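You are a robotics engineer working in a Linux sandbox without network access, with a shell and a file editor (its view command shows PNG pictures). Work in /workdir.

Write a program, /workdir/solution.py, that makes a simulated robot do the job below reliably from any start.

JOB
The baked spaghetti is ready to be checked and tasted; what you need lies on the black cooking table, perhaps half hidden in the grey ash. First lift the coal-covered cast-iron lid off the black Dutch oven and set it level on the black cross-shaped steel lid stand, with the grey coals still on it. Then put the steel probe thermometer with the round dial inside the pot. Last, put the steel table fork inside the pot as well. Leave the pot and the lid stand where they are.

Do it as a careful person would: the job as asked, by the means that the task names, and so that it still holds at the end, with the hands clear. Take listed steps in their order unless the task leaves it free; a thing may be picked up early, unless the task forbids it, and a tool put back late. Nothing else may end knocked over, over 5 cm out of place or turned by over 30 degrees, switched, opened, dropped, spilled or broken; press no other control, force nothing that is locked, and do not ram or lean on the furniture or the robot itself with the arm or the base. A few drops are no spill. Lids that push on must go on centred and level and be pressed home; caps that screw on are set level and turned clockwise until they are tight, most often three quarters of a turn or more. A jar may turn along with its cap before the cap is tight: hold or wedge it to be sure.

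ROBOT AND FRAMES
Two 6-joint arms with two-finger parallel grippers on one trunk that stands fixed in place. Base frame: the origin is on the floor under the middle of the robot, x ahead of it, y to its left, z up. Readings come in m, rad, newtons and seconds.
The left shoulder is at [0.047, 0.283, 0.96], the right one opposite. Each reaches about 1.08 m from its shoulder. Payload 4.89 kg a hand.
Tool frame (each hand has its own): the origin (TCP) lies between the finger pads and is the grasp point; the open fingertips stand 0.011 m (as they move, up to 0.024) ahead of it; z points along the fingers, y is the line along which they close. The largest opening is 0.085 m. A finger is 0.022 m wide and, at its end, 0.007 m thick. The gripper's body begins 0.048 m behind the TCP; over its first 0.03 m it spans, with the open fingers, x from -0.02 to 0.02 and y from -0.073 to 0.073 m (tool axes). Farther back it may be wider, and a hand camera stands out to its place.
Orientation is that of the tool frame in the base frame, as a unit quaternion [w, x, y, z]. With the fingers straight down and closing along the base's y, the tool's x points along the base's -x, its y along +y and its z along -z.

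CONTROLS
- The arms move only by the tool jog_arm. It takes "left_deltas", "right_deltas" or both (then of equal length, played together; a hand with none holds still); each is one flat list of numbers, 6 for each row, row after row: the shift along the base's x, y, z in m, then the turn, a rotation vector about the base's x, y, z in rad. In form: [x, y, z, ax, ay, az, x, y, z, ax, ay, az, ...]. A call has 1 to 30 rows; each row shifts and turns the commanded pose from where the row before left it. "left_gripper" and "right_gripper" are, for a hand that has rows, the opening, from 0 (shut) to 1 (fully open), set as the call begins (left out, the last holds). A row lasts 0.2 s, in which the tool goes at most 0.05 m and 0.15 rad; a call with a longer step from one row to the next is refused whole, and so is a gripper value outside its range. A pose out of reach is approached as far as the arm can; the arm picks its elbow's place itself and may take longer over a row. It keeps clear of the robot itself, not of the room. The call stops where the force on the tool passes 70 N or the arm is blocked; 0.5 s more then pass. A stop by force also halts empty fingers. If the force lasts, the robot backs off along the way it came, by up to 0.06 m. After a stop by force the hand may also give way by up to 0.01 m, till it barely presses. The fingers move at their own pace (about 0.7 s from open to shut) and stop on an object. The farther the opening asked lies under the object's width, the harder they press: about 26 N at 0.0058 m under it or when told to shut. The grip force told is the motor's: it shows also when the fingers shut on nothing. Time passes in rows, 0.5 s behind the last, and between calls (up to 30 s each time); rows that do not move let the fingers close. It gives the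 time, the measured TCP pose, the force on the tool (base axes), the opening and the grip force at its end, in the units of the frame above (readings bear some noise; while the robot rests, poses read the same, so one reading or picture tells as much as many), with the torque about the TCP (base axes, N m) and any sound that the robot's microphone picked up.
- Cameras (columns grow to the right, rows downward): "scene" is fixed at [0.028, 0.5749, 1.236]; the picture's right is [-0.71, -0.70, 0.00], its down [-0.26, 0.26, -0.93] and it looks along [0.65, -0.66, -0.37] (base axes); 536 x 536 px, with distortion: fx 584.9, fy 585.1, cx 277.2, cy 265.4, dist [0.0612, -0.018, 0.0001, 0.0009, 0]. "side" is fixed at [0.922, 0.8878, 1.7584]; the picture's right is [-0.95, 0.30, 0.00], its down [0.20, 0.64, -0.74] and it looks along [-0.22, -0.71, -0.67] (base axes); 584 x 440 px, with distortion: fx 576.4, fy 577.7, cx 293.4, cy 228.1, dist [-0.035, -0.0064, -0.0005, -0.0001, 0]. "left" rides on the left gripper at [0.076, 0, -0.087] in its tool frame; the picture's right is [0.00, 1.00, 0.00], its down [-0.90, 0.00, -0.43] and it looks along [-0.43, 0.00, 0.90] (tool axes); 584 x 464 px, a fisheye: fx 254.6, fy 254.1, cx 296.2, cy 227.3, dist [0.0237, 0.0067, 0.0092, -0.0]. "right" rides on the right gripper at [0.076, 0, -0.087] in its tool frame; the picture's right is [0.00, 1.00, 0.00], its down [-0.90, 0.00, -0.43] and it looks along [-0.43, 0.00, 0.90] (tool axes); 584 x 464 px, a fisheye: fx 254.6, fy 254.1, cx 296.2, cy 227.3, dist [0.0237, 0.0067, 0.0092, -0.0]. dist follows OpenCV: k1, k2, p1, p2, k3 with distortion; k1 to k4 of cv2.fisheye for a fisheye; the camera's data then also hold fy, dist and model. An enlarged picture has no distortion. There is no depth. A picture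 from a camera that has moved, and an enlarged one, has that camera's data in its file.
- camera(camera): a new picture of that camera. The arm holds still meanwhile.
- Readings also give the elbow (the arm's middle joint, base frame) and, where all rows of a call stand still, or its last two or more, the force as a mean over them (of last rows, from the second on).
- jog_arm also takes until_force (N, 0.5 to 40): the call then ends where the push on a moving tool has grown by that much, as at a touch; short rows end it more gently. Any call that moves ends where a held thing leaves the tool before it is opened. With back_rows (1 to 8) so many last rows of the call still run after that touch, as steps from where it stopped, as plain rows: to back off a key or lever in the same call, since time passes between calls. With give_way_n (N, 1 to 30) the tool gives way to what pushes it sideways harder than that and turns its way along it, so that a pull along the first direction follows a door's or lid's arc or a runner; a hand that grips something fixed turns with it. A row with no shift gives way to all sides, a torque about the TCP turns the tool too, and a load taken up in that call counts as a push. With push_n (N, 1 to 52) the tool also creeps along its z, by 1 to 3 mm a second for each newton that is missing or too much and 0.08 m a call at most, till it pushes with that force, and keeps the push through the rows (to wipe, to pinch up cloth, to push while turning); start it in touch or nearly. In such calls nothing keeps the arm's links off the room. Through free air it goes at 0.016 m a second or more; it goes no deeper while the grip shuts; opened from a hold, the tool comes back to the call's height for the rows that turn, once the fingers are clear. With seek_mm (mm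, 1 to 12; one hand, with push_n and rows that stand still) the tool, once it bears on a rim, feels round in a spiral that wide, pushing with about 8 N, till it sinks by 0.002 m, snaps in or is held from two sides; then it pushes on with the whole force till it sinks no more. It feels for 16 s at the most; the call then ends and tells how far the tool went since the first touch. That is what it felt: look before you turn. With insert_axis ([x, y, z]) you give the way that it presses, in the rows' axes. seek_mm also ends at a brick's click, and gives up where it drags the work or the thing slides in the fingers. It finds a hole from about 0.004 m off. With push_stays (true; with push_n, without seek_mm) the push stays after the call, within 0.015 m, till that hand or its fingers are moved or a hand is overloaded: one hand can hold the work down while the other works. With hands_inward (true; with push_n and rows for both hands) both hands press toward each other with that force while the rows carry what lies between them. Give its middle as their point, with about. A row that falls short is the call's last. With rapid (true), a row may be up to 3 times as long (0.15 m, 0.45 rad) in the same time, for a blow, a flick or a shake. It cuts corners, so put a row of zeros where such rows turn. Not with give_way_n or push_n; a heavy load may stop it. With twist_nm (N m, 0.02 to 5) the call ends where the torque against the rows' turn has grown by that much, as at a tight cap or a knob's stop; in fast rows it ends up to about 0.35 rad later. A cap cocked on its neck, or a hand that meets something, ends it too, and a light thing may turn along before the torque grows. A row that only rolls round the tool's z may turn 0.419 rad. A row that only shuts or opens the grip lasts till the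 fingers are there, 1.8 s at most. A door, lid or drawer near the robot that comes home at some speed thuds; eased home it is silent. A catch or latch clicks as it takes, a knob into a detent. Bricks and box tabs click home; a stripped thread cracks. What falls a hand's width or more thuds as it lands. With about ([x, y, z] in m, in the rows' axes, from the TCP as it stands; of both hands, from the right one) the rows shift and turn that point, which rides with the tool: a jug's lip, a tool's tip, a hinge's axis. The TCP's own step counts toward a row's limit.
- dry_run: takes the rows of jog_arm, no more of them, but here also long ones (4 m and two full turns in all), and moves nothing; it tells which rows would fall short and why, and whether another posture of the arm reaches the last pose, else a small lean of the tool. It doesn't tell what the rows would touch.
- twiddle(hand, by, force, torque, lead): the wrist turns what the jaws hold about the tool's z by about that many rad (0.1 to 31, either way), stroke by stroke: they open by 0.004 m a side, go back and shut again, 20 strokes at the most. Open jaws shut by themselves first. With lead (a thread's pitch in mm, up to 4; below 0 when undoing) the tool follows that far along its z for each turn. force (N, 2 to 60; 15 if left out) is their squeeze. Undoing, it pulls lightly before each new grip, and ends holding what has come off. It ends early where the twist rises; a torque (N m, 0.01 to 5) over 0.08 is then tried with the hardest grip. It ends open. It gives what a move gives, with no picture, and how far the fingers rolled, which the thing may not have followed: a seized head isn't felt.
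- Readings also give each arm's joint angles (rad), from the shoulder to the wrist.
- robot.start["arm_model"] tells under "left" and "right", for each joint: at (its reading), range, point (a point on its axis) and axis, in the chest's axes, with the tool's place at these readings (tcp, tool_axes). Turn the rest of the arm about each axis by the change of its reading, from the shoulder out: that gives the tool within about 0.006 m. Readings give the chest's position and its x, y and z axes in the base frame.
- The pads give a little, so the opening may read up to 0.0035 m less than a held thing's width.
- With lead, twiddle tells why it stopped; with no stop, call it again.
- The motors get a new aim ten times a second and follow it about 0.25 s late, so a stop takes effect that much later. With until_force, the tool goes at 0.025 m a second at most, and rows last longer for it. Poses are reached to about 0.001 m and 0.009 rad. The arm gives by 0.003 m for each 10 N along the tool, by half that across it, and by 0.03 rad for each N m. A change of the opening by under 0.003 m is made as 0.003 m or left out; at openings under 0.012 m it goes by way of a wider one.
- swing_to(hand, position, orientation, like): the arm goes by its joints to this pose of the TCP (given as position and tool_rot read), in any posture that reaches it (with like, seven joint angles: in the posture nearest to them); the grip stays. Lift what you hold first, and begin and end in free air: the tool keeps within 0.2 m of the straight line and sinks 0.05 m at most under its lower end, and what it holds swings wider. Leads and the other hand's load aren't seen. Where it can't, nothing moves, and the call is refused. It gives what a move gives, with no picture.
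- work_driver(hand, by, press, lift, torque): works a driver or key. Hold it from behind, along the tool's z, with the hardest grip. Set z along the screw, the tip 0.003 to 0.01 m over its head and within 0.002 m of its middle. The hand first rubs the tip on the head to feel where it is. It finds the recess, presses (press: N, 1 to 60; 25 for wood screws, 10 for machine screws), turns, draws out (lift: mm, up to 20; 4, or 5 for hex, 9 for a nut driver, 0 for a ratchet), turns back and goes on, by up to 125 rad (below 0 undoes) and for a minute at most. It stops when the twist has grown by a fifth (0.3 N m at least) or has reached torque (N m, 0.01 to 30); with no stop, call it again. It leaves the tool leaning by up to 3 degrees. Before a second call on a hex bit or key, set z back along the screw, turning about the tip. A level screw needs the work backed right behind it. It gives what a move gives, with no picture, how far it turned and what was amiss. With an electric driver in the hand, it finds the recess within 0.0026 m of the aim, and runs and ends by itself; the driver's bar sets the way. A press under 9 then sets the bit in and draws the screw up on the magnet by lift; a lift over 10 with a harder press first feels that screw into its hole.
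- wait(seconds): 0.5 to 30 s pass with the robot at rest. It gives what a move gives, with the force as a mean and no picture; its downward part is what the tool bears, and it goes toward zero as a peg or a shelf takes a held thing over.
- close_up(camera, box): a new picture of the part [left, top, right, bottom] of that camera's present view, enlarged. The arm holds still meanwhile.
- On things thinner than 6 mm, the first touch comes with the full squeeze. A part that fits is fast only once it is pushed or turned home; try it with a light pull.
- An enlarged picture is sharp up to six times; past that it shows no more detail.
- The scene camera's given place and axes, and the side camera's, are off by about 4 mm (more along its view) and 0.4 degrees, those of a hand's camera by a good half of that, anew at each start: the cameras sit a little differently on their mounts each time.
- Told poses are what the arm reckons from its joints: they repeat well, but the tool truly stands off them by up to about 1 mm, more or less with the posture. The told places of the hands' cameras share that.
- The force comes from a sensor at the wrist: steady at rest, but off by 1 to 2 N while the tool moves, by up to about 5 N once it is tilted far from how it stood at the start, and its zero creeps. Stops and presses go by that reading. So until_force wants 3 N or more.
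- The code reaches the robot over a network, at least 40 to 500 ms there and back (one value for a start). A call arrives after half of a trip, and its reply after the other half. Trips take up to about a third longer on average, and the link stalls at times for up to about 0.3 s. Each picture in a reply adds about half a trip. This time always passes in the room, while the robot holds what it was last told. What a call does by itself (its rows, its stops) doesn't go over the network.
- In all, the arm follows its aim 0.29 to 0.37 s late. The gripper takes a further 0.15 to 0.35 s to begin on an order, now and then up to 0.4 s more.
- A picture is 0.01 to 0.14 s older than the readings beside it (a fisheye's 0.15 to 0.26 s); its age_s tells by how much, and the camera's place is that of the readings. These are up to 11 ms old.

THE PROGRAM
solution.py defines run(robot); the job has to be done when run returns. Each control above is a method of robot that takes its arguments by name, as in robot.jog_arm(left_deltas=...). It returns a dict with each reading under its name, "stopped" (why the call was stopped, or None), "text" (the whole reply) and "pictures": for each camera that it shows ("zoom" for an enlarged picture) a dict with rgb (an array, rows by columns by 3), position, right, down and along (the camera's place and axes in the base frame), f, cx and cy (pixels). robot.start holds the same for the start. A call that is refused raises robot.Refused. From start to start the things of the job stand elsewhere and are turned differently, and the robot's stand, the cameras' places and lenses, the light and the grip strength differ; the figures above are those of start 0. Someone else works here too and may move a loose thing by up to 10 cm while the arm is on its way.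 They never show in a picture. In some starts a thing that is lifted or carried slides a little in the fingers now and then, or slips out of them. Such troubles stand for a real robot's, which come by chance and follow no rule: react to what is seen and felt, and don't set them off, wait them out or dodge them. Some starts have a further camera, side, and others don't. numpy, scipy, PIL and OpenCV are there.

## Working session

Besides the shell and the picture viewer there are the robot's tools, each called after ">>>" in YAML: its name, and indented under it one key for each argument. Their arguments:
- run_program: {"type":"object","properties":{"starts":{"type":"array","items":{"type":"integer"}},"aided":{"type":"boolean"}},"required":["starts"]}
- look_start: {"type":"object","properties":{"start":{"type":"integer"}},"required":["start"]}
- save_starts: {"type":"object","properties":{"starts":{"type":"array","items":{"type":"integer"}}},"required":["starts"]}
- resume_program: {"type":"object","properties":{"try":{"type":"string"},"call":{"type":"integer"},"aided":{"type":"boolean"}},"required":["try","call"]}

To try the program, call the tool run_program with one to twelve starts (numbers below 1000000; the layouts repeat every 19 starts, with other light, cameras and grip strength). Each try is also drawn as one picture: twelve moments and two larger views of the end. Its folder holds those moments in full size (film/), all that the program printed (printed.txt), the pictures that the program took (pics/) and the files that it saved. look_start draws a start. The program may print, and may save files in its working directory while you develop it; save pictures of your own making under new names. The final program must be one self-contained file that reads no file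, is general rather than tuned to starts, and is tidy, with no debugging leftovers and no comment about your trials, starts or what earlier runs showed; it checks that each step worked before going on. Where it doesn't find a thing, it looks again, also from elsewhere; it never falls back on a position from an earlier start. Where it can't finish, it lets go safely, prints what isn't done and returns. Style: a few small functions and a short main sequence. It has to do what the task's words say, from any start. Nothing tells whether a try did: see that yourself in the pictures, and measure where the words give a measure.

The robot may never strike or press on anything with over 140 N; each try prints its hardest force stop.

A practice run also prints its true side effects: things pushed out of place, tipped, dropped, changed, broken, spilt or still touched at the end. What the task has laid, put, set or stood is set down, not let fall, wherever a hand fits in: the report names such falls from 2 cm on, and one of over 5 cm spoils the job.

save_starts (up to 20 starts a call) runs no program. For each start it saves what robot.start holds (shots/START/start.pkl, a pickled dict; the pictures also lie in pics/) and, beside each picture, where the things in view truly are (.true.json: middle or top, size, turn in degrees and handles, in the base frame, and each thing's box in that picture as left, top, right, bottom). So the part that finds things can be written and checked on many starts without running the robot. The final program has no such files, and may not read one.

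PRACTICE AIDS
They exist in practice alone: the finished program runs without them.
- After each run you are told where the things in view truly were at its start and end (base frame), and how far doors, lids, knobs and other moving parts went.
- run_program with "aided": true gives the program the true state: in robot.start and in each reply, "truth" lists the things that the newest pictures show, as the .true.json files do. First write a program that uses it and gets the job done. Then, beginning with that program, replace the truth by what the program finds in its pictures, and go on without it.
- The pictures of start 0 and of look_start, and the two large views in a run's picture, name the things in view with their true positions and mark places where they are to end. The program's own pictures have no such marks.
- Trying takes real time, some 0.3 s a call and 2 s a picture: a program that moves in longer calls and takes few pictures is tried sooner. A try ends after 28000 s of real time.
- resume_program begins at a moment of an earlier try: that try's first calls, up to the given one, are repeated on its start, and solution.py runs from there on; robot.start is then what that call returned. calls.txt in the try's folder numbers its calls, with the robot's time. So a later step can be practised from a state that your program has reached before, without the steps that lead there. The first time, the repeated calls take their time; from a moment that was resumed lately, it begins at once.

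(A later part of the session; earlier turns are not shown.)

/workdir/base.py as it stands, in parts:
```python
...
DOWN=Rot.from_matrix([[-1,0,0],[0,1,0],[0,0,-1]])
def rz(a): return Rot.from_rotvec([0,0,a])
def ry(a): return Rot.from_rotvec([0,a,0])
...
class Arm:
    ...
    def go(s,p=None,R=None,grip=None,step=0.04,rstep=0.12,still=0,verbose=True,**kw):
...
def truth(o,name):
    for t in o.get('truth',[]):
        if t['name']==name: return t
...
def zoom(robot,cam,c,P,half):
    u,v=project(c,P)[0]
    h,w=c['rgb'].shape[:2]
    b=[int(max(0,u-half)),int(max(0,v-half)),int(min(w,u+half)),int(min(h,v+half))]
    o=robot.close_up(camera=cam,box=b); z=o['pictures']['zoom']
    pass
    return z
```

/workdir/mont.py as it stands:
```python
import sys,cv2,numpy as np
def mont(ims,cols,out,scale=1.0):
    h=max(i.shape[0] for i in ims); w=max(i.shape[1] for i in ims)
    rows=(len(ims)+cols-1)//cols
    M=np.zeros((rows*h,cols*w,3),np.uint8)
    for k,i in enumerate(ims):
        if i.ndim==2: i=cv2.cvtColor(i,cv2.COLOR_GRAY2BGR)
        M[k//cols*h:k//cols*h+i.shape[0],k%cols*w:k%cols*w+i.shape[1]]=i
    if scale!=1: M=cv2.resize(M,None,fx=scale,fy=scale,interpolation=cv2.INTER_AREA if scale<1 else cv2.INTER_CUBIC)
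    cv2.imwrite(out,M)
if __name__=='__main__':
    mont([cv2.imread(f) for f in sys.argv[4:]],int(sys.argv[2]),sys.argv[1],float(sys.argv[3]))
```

```bash
cd /workdir; cat > e2.py <<'E'
def run(robot):
    s=robot.start
    L=Arm(robot,'left'); R=Arm(robot,'right')
    h=np.array(truth(s,'dutch oven lid')['handles'][0])
    # side-on pictures of the lid
    R.go([0.42,-0.18,1.0],ry(-1.0)*rz(np.pi)*DOWN if False else ry(-0.9)*DOWN,grip=0)
    c=robot.camera(camera='right')['pictures']['right']
    zoom(robot,'right',c,h-[0,0,0.05],130)
    zoom(robot,'right',c,h,40)
    R.go(h+[-0.03,0,0.08],DOWN,grip=0)
    # probe lid surface
    R.go(h+[-0.03,0,0.0]); R.go(h+[-0.03,0,-0.05],step=0.003,until_force=4)
    R.go(h+[-0.03,0,0.06])
    R.go(h+[0,0,0.06]); R.go(h+[0,0,0.0],step=0.003,until_force=4)
    R.go(h+[0,0,0.06])
    R.go(h+[-0.085,0,0.06]); R.go(h+[-0.085,0,-0.0],step=0.003,until_force=4)
    R.go(h+[-0.085,0,0.06])
    R.go(h+[-0.165,0,0.06]); R.go(h+[-0.165,0,-0.03],step=0.003,until_force=4)
    z=R.mp[2]
    R.go(h+[-0.165,0,0.06],rz(np.pi/2)*DOWN,grip=0.25)
    R.go([h[0]-0.163,h[1],z-0.018],step=0.005,until_force=8)
    robot.camera(camera='right')
    R.go(grip=0,still=5)
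    zoom(robot,'scene',s['pictures']['scene'],R.mp,45)
    for k in range(5):
        R.go(R.p+[0,0,0.004],still=3)
    o=robot.camera(camera='scene'); print(truth(o,'dutch oven lid'))
    zoom(robot,'scene',s['pictures']['scene'],h,110)
    R.go(R.p+[0,0,-0.02],step=0.005,until_force=25)
    R.go(grip=0.25,still=4)
    R.go(R.p+[0,0,0.15])
E
sed -i "s/    print('zoom',b.*/    pass/" base.py
cat base.py e2.py > solution.py
```

```text
(no output)
```

>>> run_program:
  starts: [0]
  aided: true

```text
start 0: the program ran to its end; ended at 60 s after 31 calls; force stops 0; side effects: none; picture: runs/003_start0/film.png
truly, at the start (base frame, m): dutch oven lid middle [0.78, -0.179, 0.863], turned 91.0 degrees; lid stand top top [0.77, 0.16, 0.737], turned -135.0 degrees; probe thermometer middle [0.57, -0.071, 0.714], turned -90.0 degrees; dutch oven middle [0.782, -0.18, 0.777], turned 91.0 degrees; fork middle [0.61, 0.205, 0.71], turned 0.0 degrees; ashed coal middle [0.65, -0.204, 0.857], turned -106.0 degrees; ashed coal middle [0.657, -0.152, 0.857], turned 153.0 degrees; ashed coal middle [0.696, -0.214, 0.861], turned -76.0 degrees; ashed coal middle [0.688, -0.094, 0.86], turned -92.0 degrees; ashed coal middle [0.689, -0.269, 0.857], turned 163.0 degrees; wire bail middle [0.687, -0.18, 0.835], turned to -0.0 degrees (shut 0.0, open 90.0); ashed coal middle [0.726, -0.136, 0.861], turned -54.0 degrees; ashed coal middle [0.746, -0.225, 0.858], turned 38.0 degrees; ashed coal middle [0.738, -0.3, 0.86], turned -164.0 degrees; ashed coal middle [0.739, -0.058, 0.862], turned -12.0 degrees; ashed coal middle [0.782, -0.108, 0.861], turned -165.0 degrees
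truly, at the end (base frame, m): dutch oven lid middle [0.781, -0.179, 0.863], turned 91.0 degrees; lid stand top top [0.77, 0.16, 0.737], turned -135.0 degrees; probe thermometer middle [0.57, -0.071, 0.714], turned -90.0 degrees; dutch oven middle [0.782, -0.18, 0.777], turned 91.0 degrees; fork middle [0.61, 0.205, 0.71], turned 0.0 degrees; ashed coal middle [0.65, -0.204, 0.857], turned -106.0 degrees; ashed coal middle [0.658, -0.152, 0.857], turned 153.0 degrees; ashed coal middle [0.696, -0.214, 0.861], turned -76.0 degrees; ashed coal middle [0.688, -0.094, 0.86], turned -92.0 degrees; wire bail middle [0.687, -0.18, 0.835], turned to -0.0 degrees (shut 0.0, open 90.0); ashed coal middle [0.727, -0.136, 0.861], turned -55.0 degrees; ashed coal middle [0.689, -0.269, 0.857], turned 163.0 degrees; ashed coal middle [0.746, -0.225, 0.858], turned 38.0 degrees; ashed coal middle [0.739, -0.058, 0.862], turned -12.0 degrees; ashed coal middle [0.738, -0.3, 0.86], turned -164.0 degrees; ashed coal middle [0.783, -0.108, 0.861], turned -165.0 degrees
truly, parts that move: wire bail turns from 0 (shut) to 90 (open) degrees: -0 at the start, -0 to -0 on the way, -0 at the end
0.1  0.8] tq [ 0.01 -0.03  0.01] gap 0.0 gf 20.5 stop stopped in row 22 (right hand): the force on the tool changed by as much as was asked; the commanded pose now lies on the row's line, as far along as the tool got []
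right t 35.3 p [ 0.6153 -0.179   0.9461] err [ 0.0003  0.     -0.0009] rerr [-0.0014  0.0071  0.0028] f [ 0.1  0.1 -0.2] tq [-0.01  0.01 -0.03] gap 0.0208 gf 0.0 stop None []
right t 39.2 p [ 0.617  -0.1792  0.871 ] err [ 0.     -0.0002 -0.0017] rerr [-0.0014  0.0099  0.0014] f [ 0.  -0.1  0.7] tq [0.01 0.02 0.  ] gap 0.0208 gf 0.1 stop None []
right t 42.6 p [ 0.617  -0.1793  0.8713] err [ 0.     -0.0003 -0.0014] rerr [-0.0028 -0.0057 -0.0085] f [-1.5 -0.3  0.4] tq [ 0.   -0.47 -0.36] gap 0.0096 gf 25.7 stop None []
right t 45.0 p [ 0.617  -0.1793  0.8713] err [ 0.     -0.0003 -0.0054] rerr [-0.     -0.0057 -0.0085] f [ -1.2   0.3 -11.8] tq [ 0.01 -0.48 -0.38] gap 0.0092 gf 25.5 stop None []
right t 46.7 p [ 0.6164 -0.1798  0.8745] err [-0.0006 -0.0008 -0.0062] rerr [-0.0028 -0.0028 -0.0085] f [ -2.4  -1.3 -15.2] tq [-0.07 -0.36 -0.41] gap 0.0089 gf 25.6 stop None []
right t 48.5 p [ 0.6163 -0.1794  0.8783] err [-0.0007 -0.0004 -0.0064] rerr [-0.0028  0.0028 -0.0085] f [ -4.2  -2.2 -15.1] tq [-0.06 -0.22 -0.39] gap 0.0079 gf 25.7 stop None []
right t 50.3 p [ 0.6159 -0.1793  0.8823] err [-0.0011 -0.0003 -0.0064] rerr [-0.0042  0.0071 -0.0085] f [ -4.1  -2.3 -15.6] tq [-0.04 -0.05 -0.39] gap 0.0073 gf 25.4 stop None []
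right t 52.1 p [ 0.6159 -0.1794  0.886 ] err [-0.0011 -0.0004 -0.0067] rerr [-0.0042  0.0099 -0.0085] f [ -4.4  -2.5 -15.3] tq [-0.03  0.01 -0.39] gap 0.0063 gf 25.8 stop None []
{'name': 'dutch oven lid', 'centre': [0.781, -0.179, 0.863], 'size': [0.337, 0.337, 0.06], 'yaw': 91.0, 'tilt': 0, 'foot_top_z': [0.833, 0.893], 'handles': [[0.781, -0.179, 0.887]]}
right t 55.1 p [ 0.6158 -0.1794  0.8857] err [-0.0012 -0.0004  0.013 ] rerr [-0.0028  0.0028 -0.0113] f [-6.6 -3.  -3.4] tq [-0.02  0.08 -0.41] gap 0.0063 gf 25.1 stop stopped in row 5 (right hand): the force on the tool changed by as much as was asked; the commanded pose now lies on the row's line, as far along as the tool got []
right t 57.9 p [ 0.6157 -0.1794  0.8857] err [-0.0001  0.      0.    ] rerr [-0.0014 -0.0014  0.0043] f [ 0.3 -0.2 -0.3] tq [ 0.03  0.05 -0.01] gap 0.0211 gf 0.1 stop None []
right t 59.7 p [ 0.6163 -0.1788  1.0361] err [0.0005 0.0006 0.0004] rerr [-0.0014 -0.0014  0.0127] f [ 0.2  0.3 -0.2] tq [-0.04  0.03 -0.01] gap 0.0211 gf 0.1 stop None []
```

```bash
cd /workdir; cut -c1-190 runs/003_start0/printed.txt | head -16; ls runs/003_start0/pics/*png; python3 mont.py v/a.png 3 0.95 runs/003_start0/pics/0{0[1-9],[1-9][0-9]}_{zoom,right}.png 2>/dev/null || python3 mont.py v/a.png 3 0.95 $(ls runs/003_start0/pics/*_{zoom,right}.png | grep -v 000_)
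```

```text
right t 2.5 p [ 0.4198 -0.1803  1.    ] err [-0.0002 -0.0003  0.    ] rerr [ 0.0018 -0.0005  0.0009] f [-0.5  2.2  1.1] tq [-0.19  0.05 -0.24] gap 0.0 gf 21.0 stop None []
right t 6.7 p [ 0.7505 -0.1793  0.9669] err [ 0.0005 -0.0003 -0.0001] rerr [-0.004  0.004 -0.002] f [-0.3  0.   0.3] tq [-0.02 -0.06 -0.01] gap 0.0 gf 21.2 stop None []
right t 8.1 p [ 0.7503 -0.1794  0.8866] err [ 0.0003 -0.0004 -0.0004] rerr [-0.002  0.002 -0.002] f [0.  0.1 0.3] tq [-0.02  0.01  0.  ] gap 0.0 gf 21.3 stop None []
right t 10.6 p [ 0.7505 -0.1794  0.87  ] err [ 0.0005 -0.0004  0.033 ] rerr [-0.002  0.    -0.002] f [0.1 0.3 1.1] tq [-0.03  0.01  0.01] gap 0.0 gf 21.5 stop stopped in row 8 (right hand): 
right t 12.0 p [ 0.7497 -0.1786  0.9471] err [-0.0003  0.0004  0.0001] rerr [0. 0. 0.] f [ 0.3 -0.1 -0.4] tq [-0.02  0.06 -0.01] gap 0.0 gf 20.7 stop None []
right t 13.2 p [ 0.7792 -0.179   0.9465] err [-0.0008  0.     -0.0005] rerr [-0.002  0.004 -0.   ] f [-0.1  0.3 -0.1] tq [-0.06  0.   -0.01] gap 0.0 gf 21.4 stop None []
right t 16.7 p [ 0.78   -0.1788  0.9157] err [0.     0.0002 0.0287] rerr [-0.002  0.     0.   ] f [-0.1  0.1  1.3] tq [-0.07  0.02  0.  ] gap 0.0 gf 21.0 stop stopped in row 13 (right hand):
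right t 17.9 p [ 0.7794 -0.1796  0.9466] err [-0.0006 -0.0006 -0.0004] rerr [ 0.002 -0.     0.   ] f [-0.3  0.4 -0.3] tq [-0.06 -0.01  0.  ] gap 0.0 gf 20.8 stop None []
right t 19.4 p [ 0.6948 -0.1797  0.9469] err [-0.0002 -0.0007 -0.0001] rerr [ 0.002 -0.002  0.   ] f [0.2 0.1 0.3] tq [-0.01  0.05 -0.01] gap 0.0 gf 20.3 stop None []
right t 23.3 p [ 0.6948 -0.1794  0.9107] err [-0.0002 -0.0004  0.0237] rerr [ 0.002 -0.     0.   ] f [0.2 0.3 1.4] tq [-0.06 -0.01  0.01] gap 0.0 gf 20.2 stop stopped in row 15 (right hand):
right t 24.5 p [ 0.6954 -0.1788  0.9468] err [ 0.0004  0.0002 -0.0002] rerr [0. 0. 0.] f [ 0.   0.1 -0.2] tq [-0.03  0.   -0.04] gap 0.0 gf 20.8 stop None []
right t 26.1 p [ 0.6149 -0.1786  0.9469] err [-0.0001  0.0004 -0.0001] rerr [-0.    -0.002  0.   ] f [0.2 0.2 0.2] tq [-0.03  0.04 -0.01] gap 0.0 gf 21.3 stop None []
right t 31.5 p [ 0.6152 -0.1786  0.8907] err [0.0002 0.0004 0.0337] rerr [0. 0. 0.] f [ 0.  -0.1  0.8] tq [ 0.01 -0.03  0.01] gap 0.0 gf 20.5 stop stopped in row 22 (right hand): the force o
right t 35.3 p [ 0.6153 -0.179   0.9461] err [ 0.0003  0.     -0.0009] rerr [-0.0014  0.0071  0.0028] f [ 0.1  0.1 -0.2] tq [-0.01  0.01 -0.03] gap 0.0208 gf 0.0 stop None []
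right t 39.2 p [ 0.617  -0.1792  0.871 ] err [ 0.     -0.0002 -0.0017] rerr [-0.0014  0.0099  0.0014] f [ 0.  -0.1  0.7] tq [0.01 0.02 0.  ] gap 0.0208 gf 0.1 stop None []
right t 42.6 p [ 0.617  -0.1793  0.8713] err [ 0.     -0.0003 -0.0014] rerr [-0.0028 -0.0057 -0.0085] f [-1.5 -0.3  0.4] tq [ 0.   -0.47 -0.36] gap 0.0096 gf 25.7 stop None []
runs/003_start0/pics/000_left.png
runs/003_start0/pics/000_right.png
runs/003_start0/pics/000_scene.png
runs/003_start0/pics/000_side.png
runs/003_start0/pics/002_right.png
runs/003_start0/pics/003_zoom.png
runs/003_start0/pics/004_zoom.png
runs/003_start0/pics/025_right.png
runs/003_start0/pics/027_zoom.png
runs/003_start0/pics/035_scene.png
runs/003_start0/pics/036_zoom.png
```

View /workdir/v/a.png

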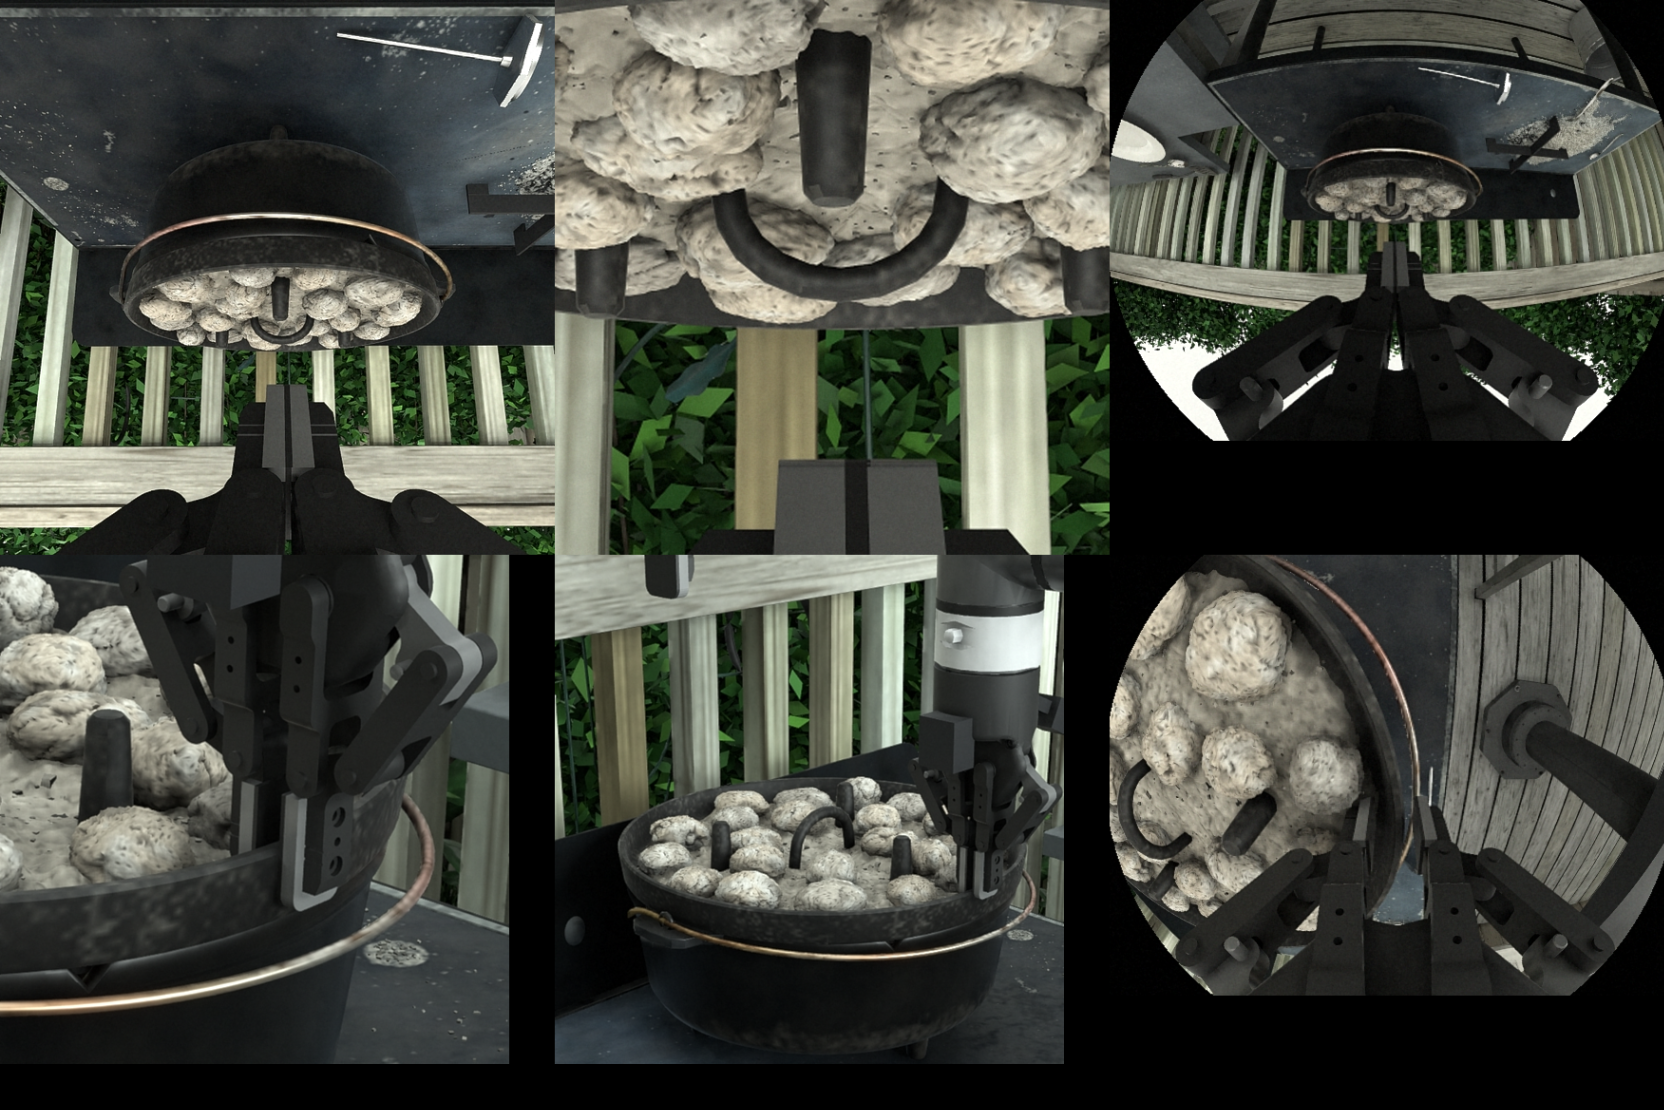

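```bash
cd /workdir; cat > e3.py <<'E'
def run(robot):
    s=robot.start
    L=Arm(robot,'left'); R=Arm(robot,'right')
    lid=truth(s,'dutch oven lid')
    h=np.array(lid['handles'][0]); yaw=np.radians(lid['yaw'])
    yaw=(yaw+np.pi/2)%np.pi-np.pi/2
    R.go(h+[0,0,0.06],rz(yaw)*DOWN,grip=0.28)
    R.go(h+[0,0,-0.01],step=0.02)
    R.go(h+[0,0,-0.03],step=0.002,until_force=5)
    R.go(grip=0,still=6)
    robot.camera(camera='right')
    zoom(robot,'scene',s['pictures']['scene'],h,45)
    for k in range(7):
        o=R.go(R.p+[0,0,0.005],still=3)
        if o['stopped']: break
    o=robot.camera(camera='scene'); print(truth(o,'dutch oven lid'))
    zoom(robot,'scene',s['pictures']['scene'],h+[0,0,0.02],45)
    R.go(R.p+[0,0,-0.035],step=0.005,until_force=40)
    R.go(grip=0.3,still=4)
    R.go(R.p+[0,0,0.15])
E
cat base.py e3.py > solution.py
```

```text
(no output)
```

>>> run_program:
  starts: [0]
  aided: true

```text
start 0: the program ran to its end; ended at 33 s after 18 calls; force stops 0; side effects: none; picture: runs/004_start0/film.png
truly, at the start (base frame, m): dutch oven lid middle [0.78, -0.179, 0.863], turned 91.0 degrees; lid stand top top [0.77, 0.16, 0.737], turned -135.0 degrees; probe thermometer middle [0.57, -0.071, 0.714], turned -90.0 degrees; dutch oven middle [0.782, -0.18, 0.777], turned 91.0 degrees; fork middle [0.61, 0.205, 0.71], turned 0.0 degrees; ashed coal middle [0.65, -0.204, 0.857], turned -106.0 degrees; ashed coal middle [0.657, -0.152, 0.857], turned 153.0 degrees; ashed coal middle [0.696, -0.214, 0.861], turned -76.0 degrees; ashed coal middle [0.688, -0.094, 0.86], turned -92.0 degrees; ashed coal middle [0.689, -0.269, 0.857], turned 163.0 degrees; wire bail middle [0.687, -0.18, 0.835], turned to -0.0 degrees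 (shut 0.0, open 90.0); ashed coal middle [0.726, -0.136, 0.861], turned -54.0 degrees; ashed coal middle [0.746, -0.225, 0.858], turned 38.0 degrees; ashed coal middle [0.738, -0.3, 0.86], turned -164.0 degrees; ashed coal middle [0.739, -0.058, 0.862], turned -12.0 degrees; ashed coal middle [0.782, -0.108, 0.861], turned -165.0 degrees
truly, at the end (base frame, m): dutch oven lid middle [0.781, -0.18, 0.863], turned 91.0 degrees; lid stand top top [0.77, 0.16, 0.737], turned -135.0 degrees; probe thermometer middle [0.57, -0.071, 0.714], turned -90.0 degrees; dutch oven middle [0.782, -0.18, 0.777], turned 91.0 degrees; fork middle [0.61, 0.205, 0.71], turned 0.0 degrees; ashed coal middle [0.824, -0.141, 0.858], turned 178.0 degrees; ashed coal middle [0.747, -0.225, 0.858], turned 37.0 degrees; ashed coal middle [0.841, -0.208, 0.86], turned -22.0 degrees; ashed coal middle [0.728, -0.135, 0.861], turned -56.0 degrees; ashed coal middle [0.783, -0.109, 0.861], turned -165.0 degrees; ashed coal middle [0.789, -0.258, 0.86], turned -75.0 degrees; ashed coal middle [0.697, -0.214, 0.861], turned -74.0 degrees; ashed coal middle [0.873, -0.164, 0.859], turned 132.0 degrees; ashed coal middle [0.885, -0.109, 0.86], turned 167.0 degrees; ashed coal middle [0.741, -0.059, 0.862], turned -12.0 degrees; ashed coal middle [0.689, -0.094, 0.86], turned -95.0 degrees
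truly, parts that move: wire bail turns from 0 (shut) to 90 (open) degrees: -0 at the start, -0 to -0 on the way, -0 at the end
0.02  0.04  0.01] gap 0.0238 gf 0.1 stop None []
right t 7.5 p [ 0.7807 -0.1791  0.87  ] err [ 0.0007 -0.0001  0.013 ] rerr [-0.      0.0028  0.0037] f [-0.1 -0.1  1.2] tq [ 0.   -0.02  0.02] gap 0.0238 gf 0.0 stop stopped in row 7 (right hand): the force on the tool changed by as much as was asked; the commanded pose now lies on the row's line, as far along as the tool got []
right t 10.3 p [ 0.7805 -0.1791  0.8702] err [-0.0002  0.      0.0002] rerr [ 0.0001 -0.0057  0.0014] f [-1.2 -0.3  0.8] tq [-0.03 -0.08  0.06] gap 0.0096 gf 24.2 stop None []
right t 13.2 p [ 0.7807 -0.1791  0.8701] err [ 0.      0.     -0.0049] rerr [ 0.0001 -0.0057  0.    ] f [  0.1   0.2 -13.7] tq [ 0.   -0.13  0.27] gap 0.0099 gf 24.1 stop None []
right t 15.0 p [ 0.7806 -0.1791  0.8741] err [-0.0001  0.     -0.0059] rerr [ 0.0001 -0.0057 -0.0014] f [ -2.3   0.1 -18.7] tq [-0.02 -0.04  0.19] gap 0.0092 gf 25.3 stop None []
right t 17.0 p [ 0.7804 -0.179   0.8786] err [-0.0003  0.0001 -0.0064] rerr [ 0.0001 -0.0057 -0.0014] f [ -1.9   0.4 -20.4] tq [-0.06  0.04  0.15] gap 0.0092 gf 26.4 stop None []
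right t 18.9 p [ 0.7804 -0.1792  0.8828] err [-0.0003 -0.0001 -0.0072] rerr [ 0.     -0.0028 -0.0042] f [ -2.1   0.2 -20.7] tq [-0.03  0.    0.11] gap 0.0096 gf 25.4 stop None []
right t 20.6 p [ 0.7805 -0.1794  0.8881] err [-0.0002 -0.0003 -0.0069] rerr [ 0.     -0.0028 -0.0042] f [ -1.4   0.  -20.8] tq [-0.01  0.01  0.09] gap 0.0096 gf 25.2 stop None []
right t 22.4 p [ 0.7804 -0.1791  0.8932] err [-0.0003  0.     -0.0068] rerr [ 0.     -0.0028 -0.0042] f [ -2.7   0.1 -21.4] tq [-0.01  0.01  0.07] gap 0.0096 gf 26.0 stop None []
right t 24.2 p [ 0.7808 -0.1796  0.8984] err [ 0.0001 -0.0005 -0.0066] rerr [ 0.     -0.0028 -0.0057] f [ -0.4   0.  -20.5] tq [0.01 0.05 0.06] gap 0.0096 gf 26.0 stop None []
{'name': 'dutch oven lid', 'centre': [0.781, -0.18, 0.863], 'size': [0.337, 0.337, 0.06], 'yaw': 91.0, 'tilt': 0, 'foot_top_z': [0.833, 0.893], 'handles': [[0.781, -0.18, 0.887]]}
right t 27.9 p [ 0.7813 -0.1787  0.8841] err [0.0006 0.0004 0.0141] rerr [ 0.003  -0.0169 -0.0042] f [-8.  -0.2 19. ] tq [-0.01  0.09  0.07] gap 0.0096 gf 25.9 stop None []
right t 31.1 p [ 0.7812 -0.1787  0.8841] err [0.0005 0.0004 0.0141] rerr [ 0.0016 -0.0184 -0.0042] f [0.1 0.2 0.3] tq [-0.03  0.03 -0.01] gap 0.0251 gf 0.1 stop None []
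right t 32.9 p [ 0.7809 -0.1792  1.0198] err [ 0.0002 -0.0001 -0.0002] rerr [ 0.0015 -0.0071 -0.0042] f [0.2 0.  0.1] tq [-0.02  0.03 -0.01] gap 0.0251 gf 0.1 stop None []
```

```bash
cd /workdir; python3 mont.py v/a.png 3 0.9 $(ls runs/004_start0/pics/*_{zoom,right}.png | grep -v 000_)
```

```text
(no output)
```

View /workdir/v/a.png

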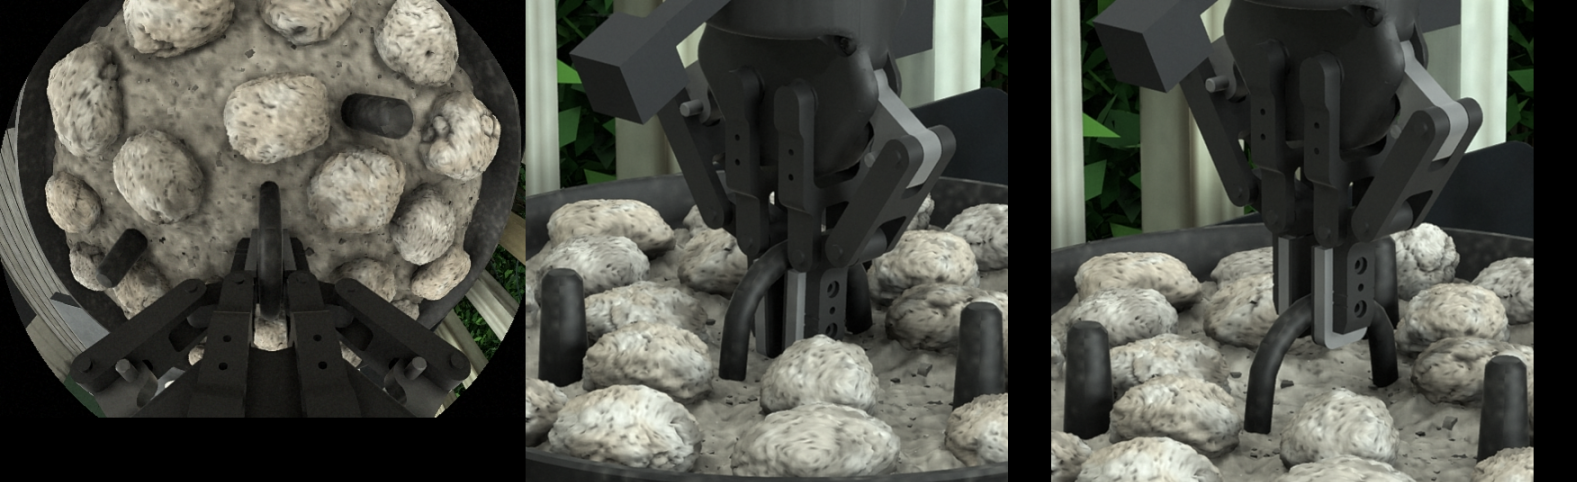

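```bash
cd /workdir; cat > e4.py <<'E'
def run(robot):
    s=robot.start
    L=Arm(robot,'left'); R=Arm(robot,'right')
    lid=truth(s,'dutch oven lid')
    h=np.array(lid['handles'][0]); yaw=np.radians(lid['yaw'])
    th=np.radians(57)
    Rg=rz(yaw+np.pi/2)*ry(-th)*rz(np.pi/2)*DOWN
    z=Rg.apply([0,0,1])
    g=h-0.008*z
    R.go(g-0.08*z+[0,0,0.03],Rg,grip=0.25,verbose=False)
    R.go(g-0.03*z,step=0.02,verbose=False)
    R.go(g,step=0.004,until_force=6)
    R.go(grip=0,still=6)
    robot.camera(camera='right')
    zoom(robot,'scene',s['pictures']['scene'],h,65)
    for k in range(7):
        o=R.go(R.p+[0,0,0.005],still=3)
        if o['stopped']: break
    o=robot.camera(camera='scene'); print(truth(o,'dutch oven lid'))
    zoom(robot,'scene',s['pictures']['scene'],h+[0,0,0.02],110)
    R.go(g,step=0.005,verbose=False)
    R.go(grip=0.25,still=4,verbose=False)
    R.go(R.p-0.05*z,verbose=False)
E
cat base.py e4.py > solution.py
```

```text
(no output)
```

>>> run_program:
  starts: [7]
  aided: true

```text
start 7: the program ran to its end; ended at 35 s after 18 calls; force stops 0; side effects: none; picture: runs/005_start7/film.png
truly, at the start (base frame, m): dutch oven lid middle [0.756, -0.357, 0.863], turned -92.0 degrees; lid stand top top [0.82, 0.16, 0.737], turned -135.0 degrees; probe thermometer middle [0.62, -0.071, 0.714], turned -90.0 degrees; dutch oven middle [0.755, -0.356, 0.777], turned -92.0 degrees; fork middle [0.66, 0.205, 0.71], turned 0.0 degrees; ashed coal middle [0.632, -0.327, 0.858], turned 58.0 degrees; ashed coal middle [0.66, -0.276, 0.856], turned -112.0 degrees; ashed coal middle [0.695, -0.238, 0.862], turned 0.0 degrees; ashed coal middle [0.664, -0.37, 0.859], turned -51.0 degrees; ashed coal middle [0.699, -0.325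, 0.86], turned 154.0 degrees; ashed coal middle [0.746, -0.229, 0.857], turned -63.0 degrees; ashed coal middle [0.65, -0.424, 0.86], turned -17.0 degrees; ashed coal middle [0.752, -0.28, 0.86], turned 103.0 degrees; ashed coal middle [0.713, -0.393, 0.858], turned -4.0 degrees; ashed coal middle [0.805, -0.238, 0.86], turned 13.0 degrees; ashed coal middle [0.793, -0.313, 0.858], turned -145.0 degrees
truly, at the end (base frame, m): dutch oven lid middle [0.758, -0.356, 0.863], turned -92.0 degrees; lid stand top top [0.82, 0.16, 0.737], turned -135.0 degrees; probe thermometer middle [0.62, -0.071, 0.714], turned -90.0 degrees; dutch oven middle [0.755, -0.356, 0.777], turned -92.0 degrees; fork middle [0.66, 0.205, 0.71], turned 0.0 degrees; ashed coal middle [0.701, -0.323, 0.86], turned 158.0 degrees; ashed coal middle [0.714, -0.392, 0.858], turned -5.0 degrees; ashed coal middle [0.661, -0.372, 0.859], turned -51.0 degrees; ashed coal middle [0.633, -0.326, 0.858], turned 58.0 degrees; ashed coal middle [0.752, -0.427, 0.861], turned 12.0 degrees; ashed coal middle [0.651, -0.423, 0.86], turned -17.0 degrees; ashed coal middle [0.754, -0.279, 0.86], turned 103.0 degrees; ashed coal middle [0.661, -0.276, 0.856], turned -112.0 degrees; ashed coal middle [0.795, -0.312, 0.858], turned -145.0 degrees; ashed coal middle [0.809, -0.403, 0.861], turned 122.0 degrees; ashed coal middle [0.685, -0.468, 0.858], turned -115.0 degrees
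truly, parts that move: wire bail turns from 0 (shut) to 90 (open) degrees: -0 at the start, -0 to -0 on the way, -0 at the end
right t 8.3 p [ 0.7491 -0.3566  0.8928] err [-0.0002  0.0002  0.0014] rerr [ 0.      0.0043 -0.0005] f [ 0.2 -5.4  6.7] tq [0.36 0.5  0.57] gap 0.0207 gf 0.0 stop None []
right t 11.1 p [ 0.7483 -0.3566  0.8908] err [-0.001   0.0002 -0.0006] rerr [-0.0005  0.0087 -0.0025] f [-2.6 -4.1  2.4] tq [0.28 0.68 0.48] gap 0.0126 gf 40.9 stop None []
right t 14.2 p [ 0.7483 -0.3566  0.8909] err [-0.001   0.0002 -0.0055] rerr [-0.0011  0.0094 -0.0012] f [ -2.2  -3.  -10.5] tq [0.25 0.5  0.44] gap 0.0126 gf 40.8 stop None []
right t 16.0 p [ 0.7501 -0.3567  0.8912] err [ 0.0008  0.0001 -0.0102] rerr [ 0.0009  0.0176 -0.0018] f [ -1.8  -2.5 -29.3] tq [0.3  0.66 0.38] gap 0.0126 gf 40.6 stop None []
right t 17.8 p [ 0.7509 -0.357   0.8957] err [ 0.0016 -0.0002 -0.0107] rerr [-0.001   0.0157 -0.0012] f [ -0.2  -3.6 -33. ] tq [0.28 0.66 0.41] gap 0.0126 gf 41.1 stop None []
right t 20.6 p [ 0.7488 -0.3561  0.911 ] err [-0.0005  0.0007 -0.0004] rerr [-0.0011  0.0094 -0.0012] f [  0.6  -3.1 -34. ] tq [0.24 0.59 0.36] gap 0.0126 gf 40.7 stop None []
right t 22.4 p [ 0.7485 -0.3563  0.9166] err [-0.0008  0.0005  0.0002] rerr [-0.0011  0.0094 -0.0012] f [  1.2  -3.9 -33.2] tq [0.3  0.74 0.44] gap 0.0126 gf 40.8 stop None []
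right t 24.2 p [ 0.7491 -0.3566  0.9217] err [-0.0002  0.0002  0.0003] rerr [-0.0011  0.0094 -0.0012] f [  1.   -4.3 -33.7] tq [0.33 0.65 0.5 ] gap 0.0126 gf 41.2 stop None []
right t 26.1 p [ 0.7488 -0.3566  0.9257] err [-0.0005  0.0002 -0.0007] rerr [-0.0011  0.0094 -0.0012] f [  0.8  -3.1 -33.5] tq [0.24 0.66 0.36] gap 0.0126 gf 40.6 stop None []
{'name': 'dutch oven lid', 'centre': [0.757, -0.357, 0.898], 'size': [0.337, 0.337, 0.06], 'yaw': -92.0, 'tilt': 0, 'foot_top_z': [0.868, 0.928], 'handles': [[0.757, -0.357, 0.922]]}
```

```bash
cd /workdir; python3 mont.py v/a.png 3 0.9 $(ls runs/005_start7/pics/*_{zoom,right}.png | grep -v 000_)
cat > solution.py <<'E'
def run(robot):
    o=robot.jog_arm(left_deltas=[0]*36,right_deltas=[0]*36,left_gripper=0,right_gripper=0)
    print('GF',o['left_grasp_force'],o['right_grasp_force'],list(robot.start['pictures']))
E
```

```text
(no output)
```

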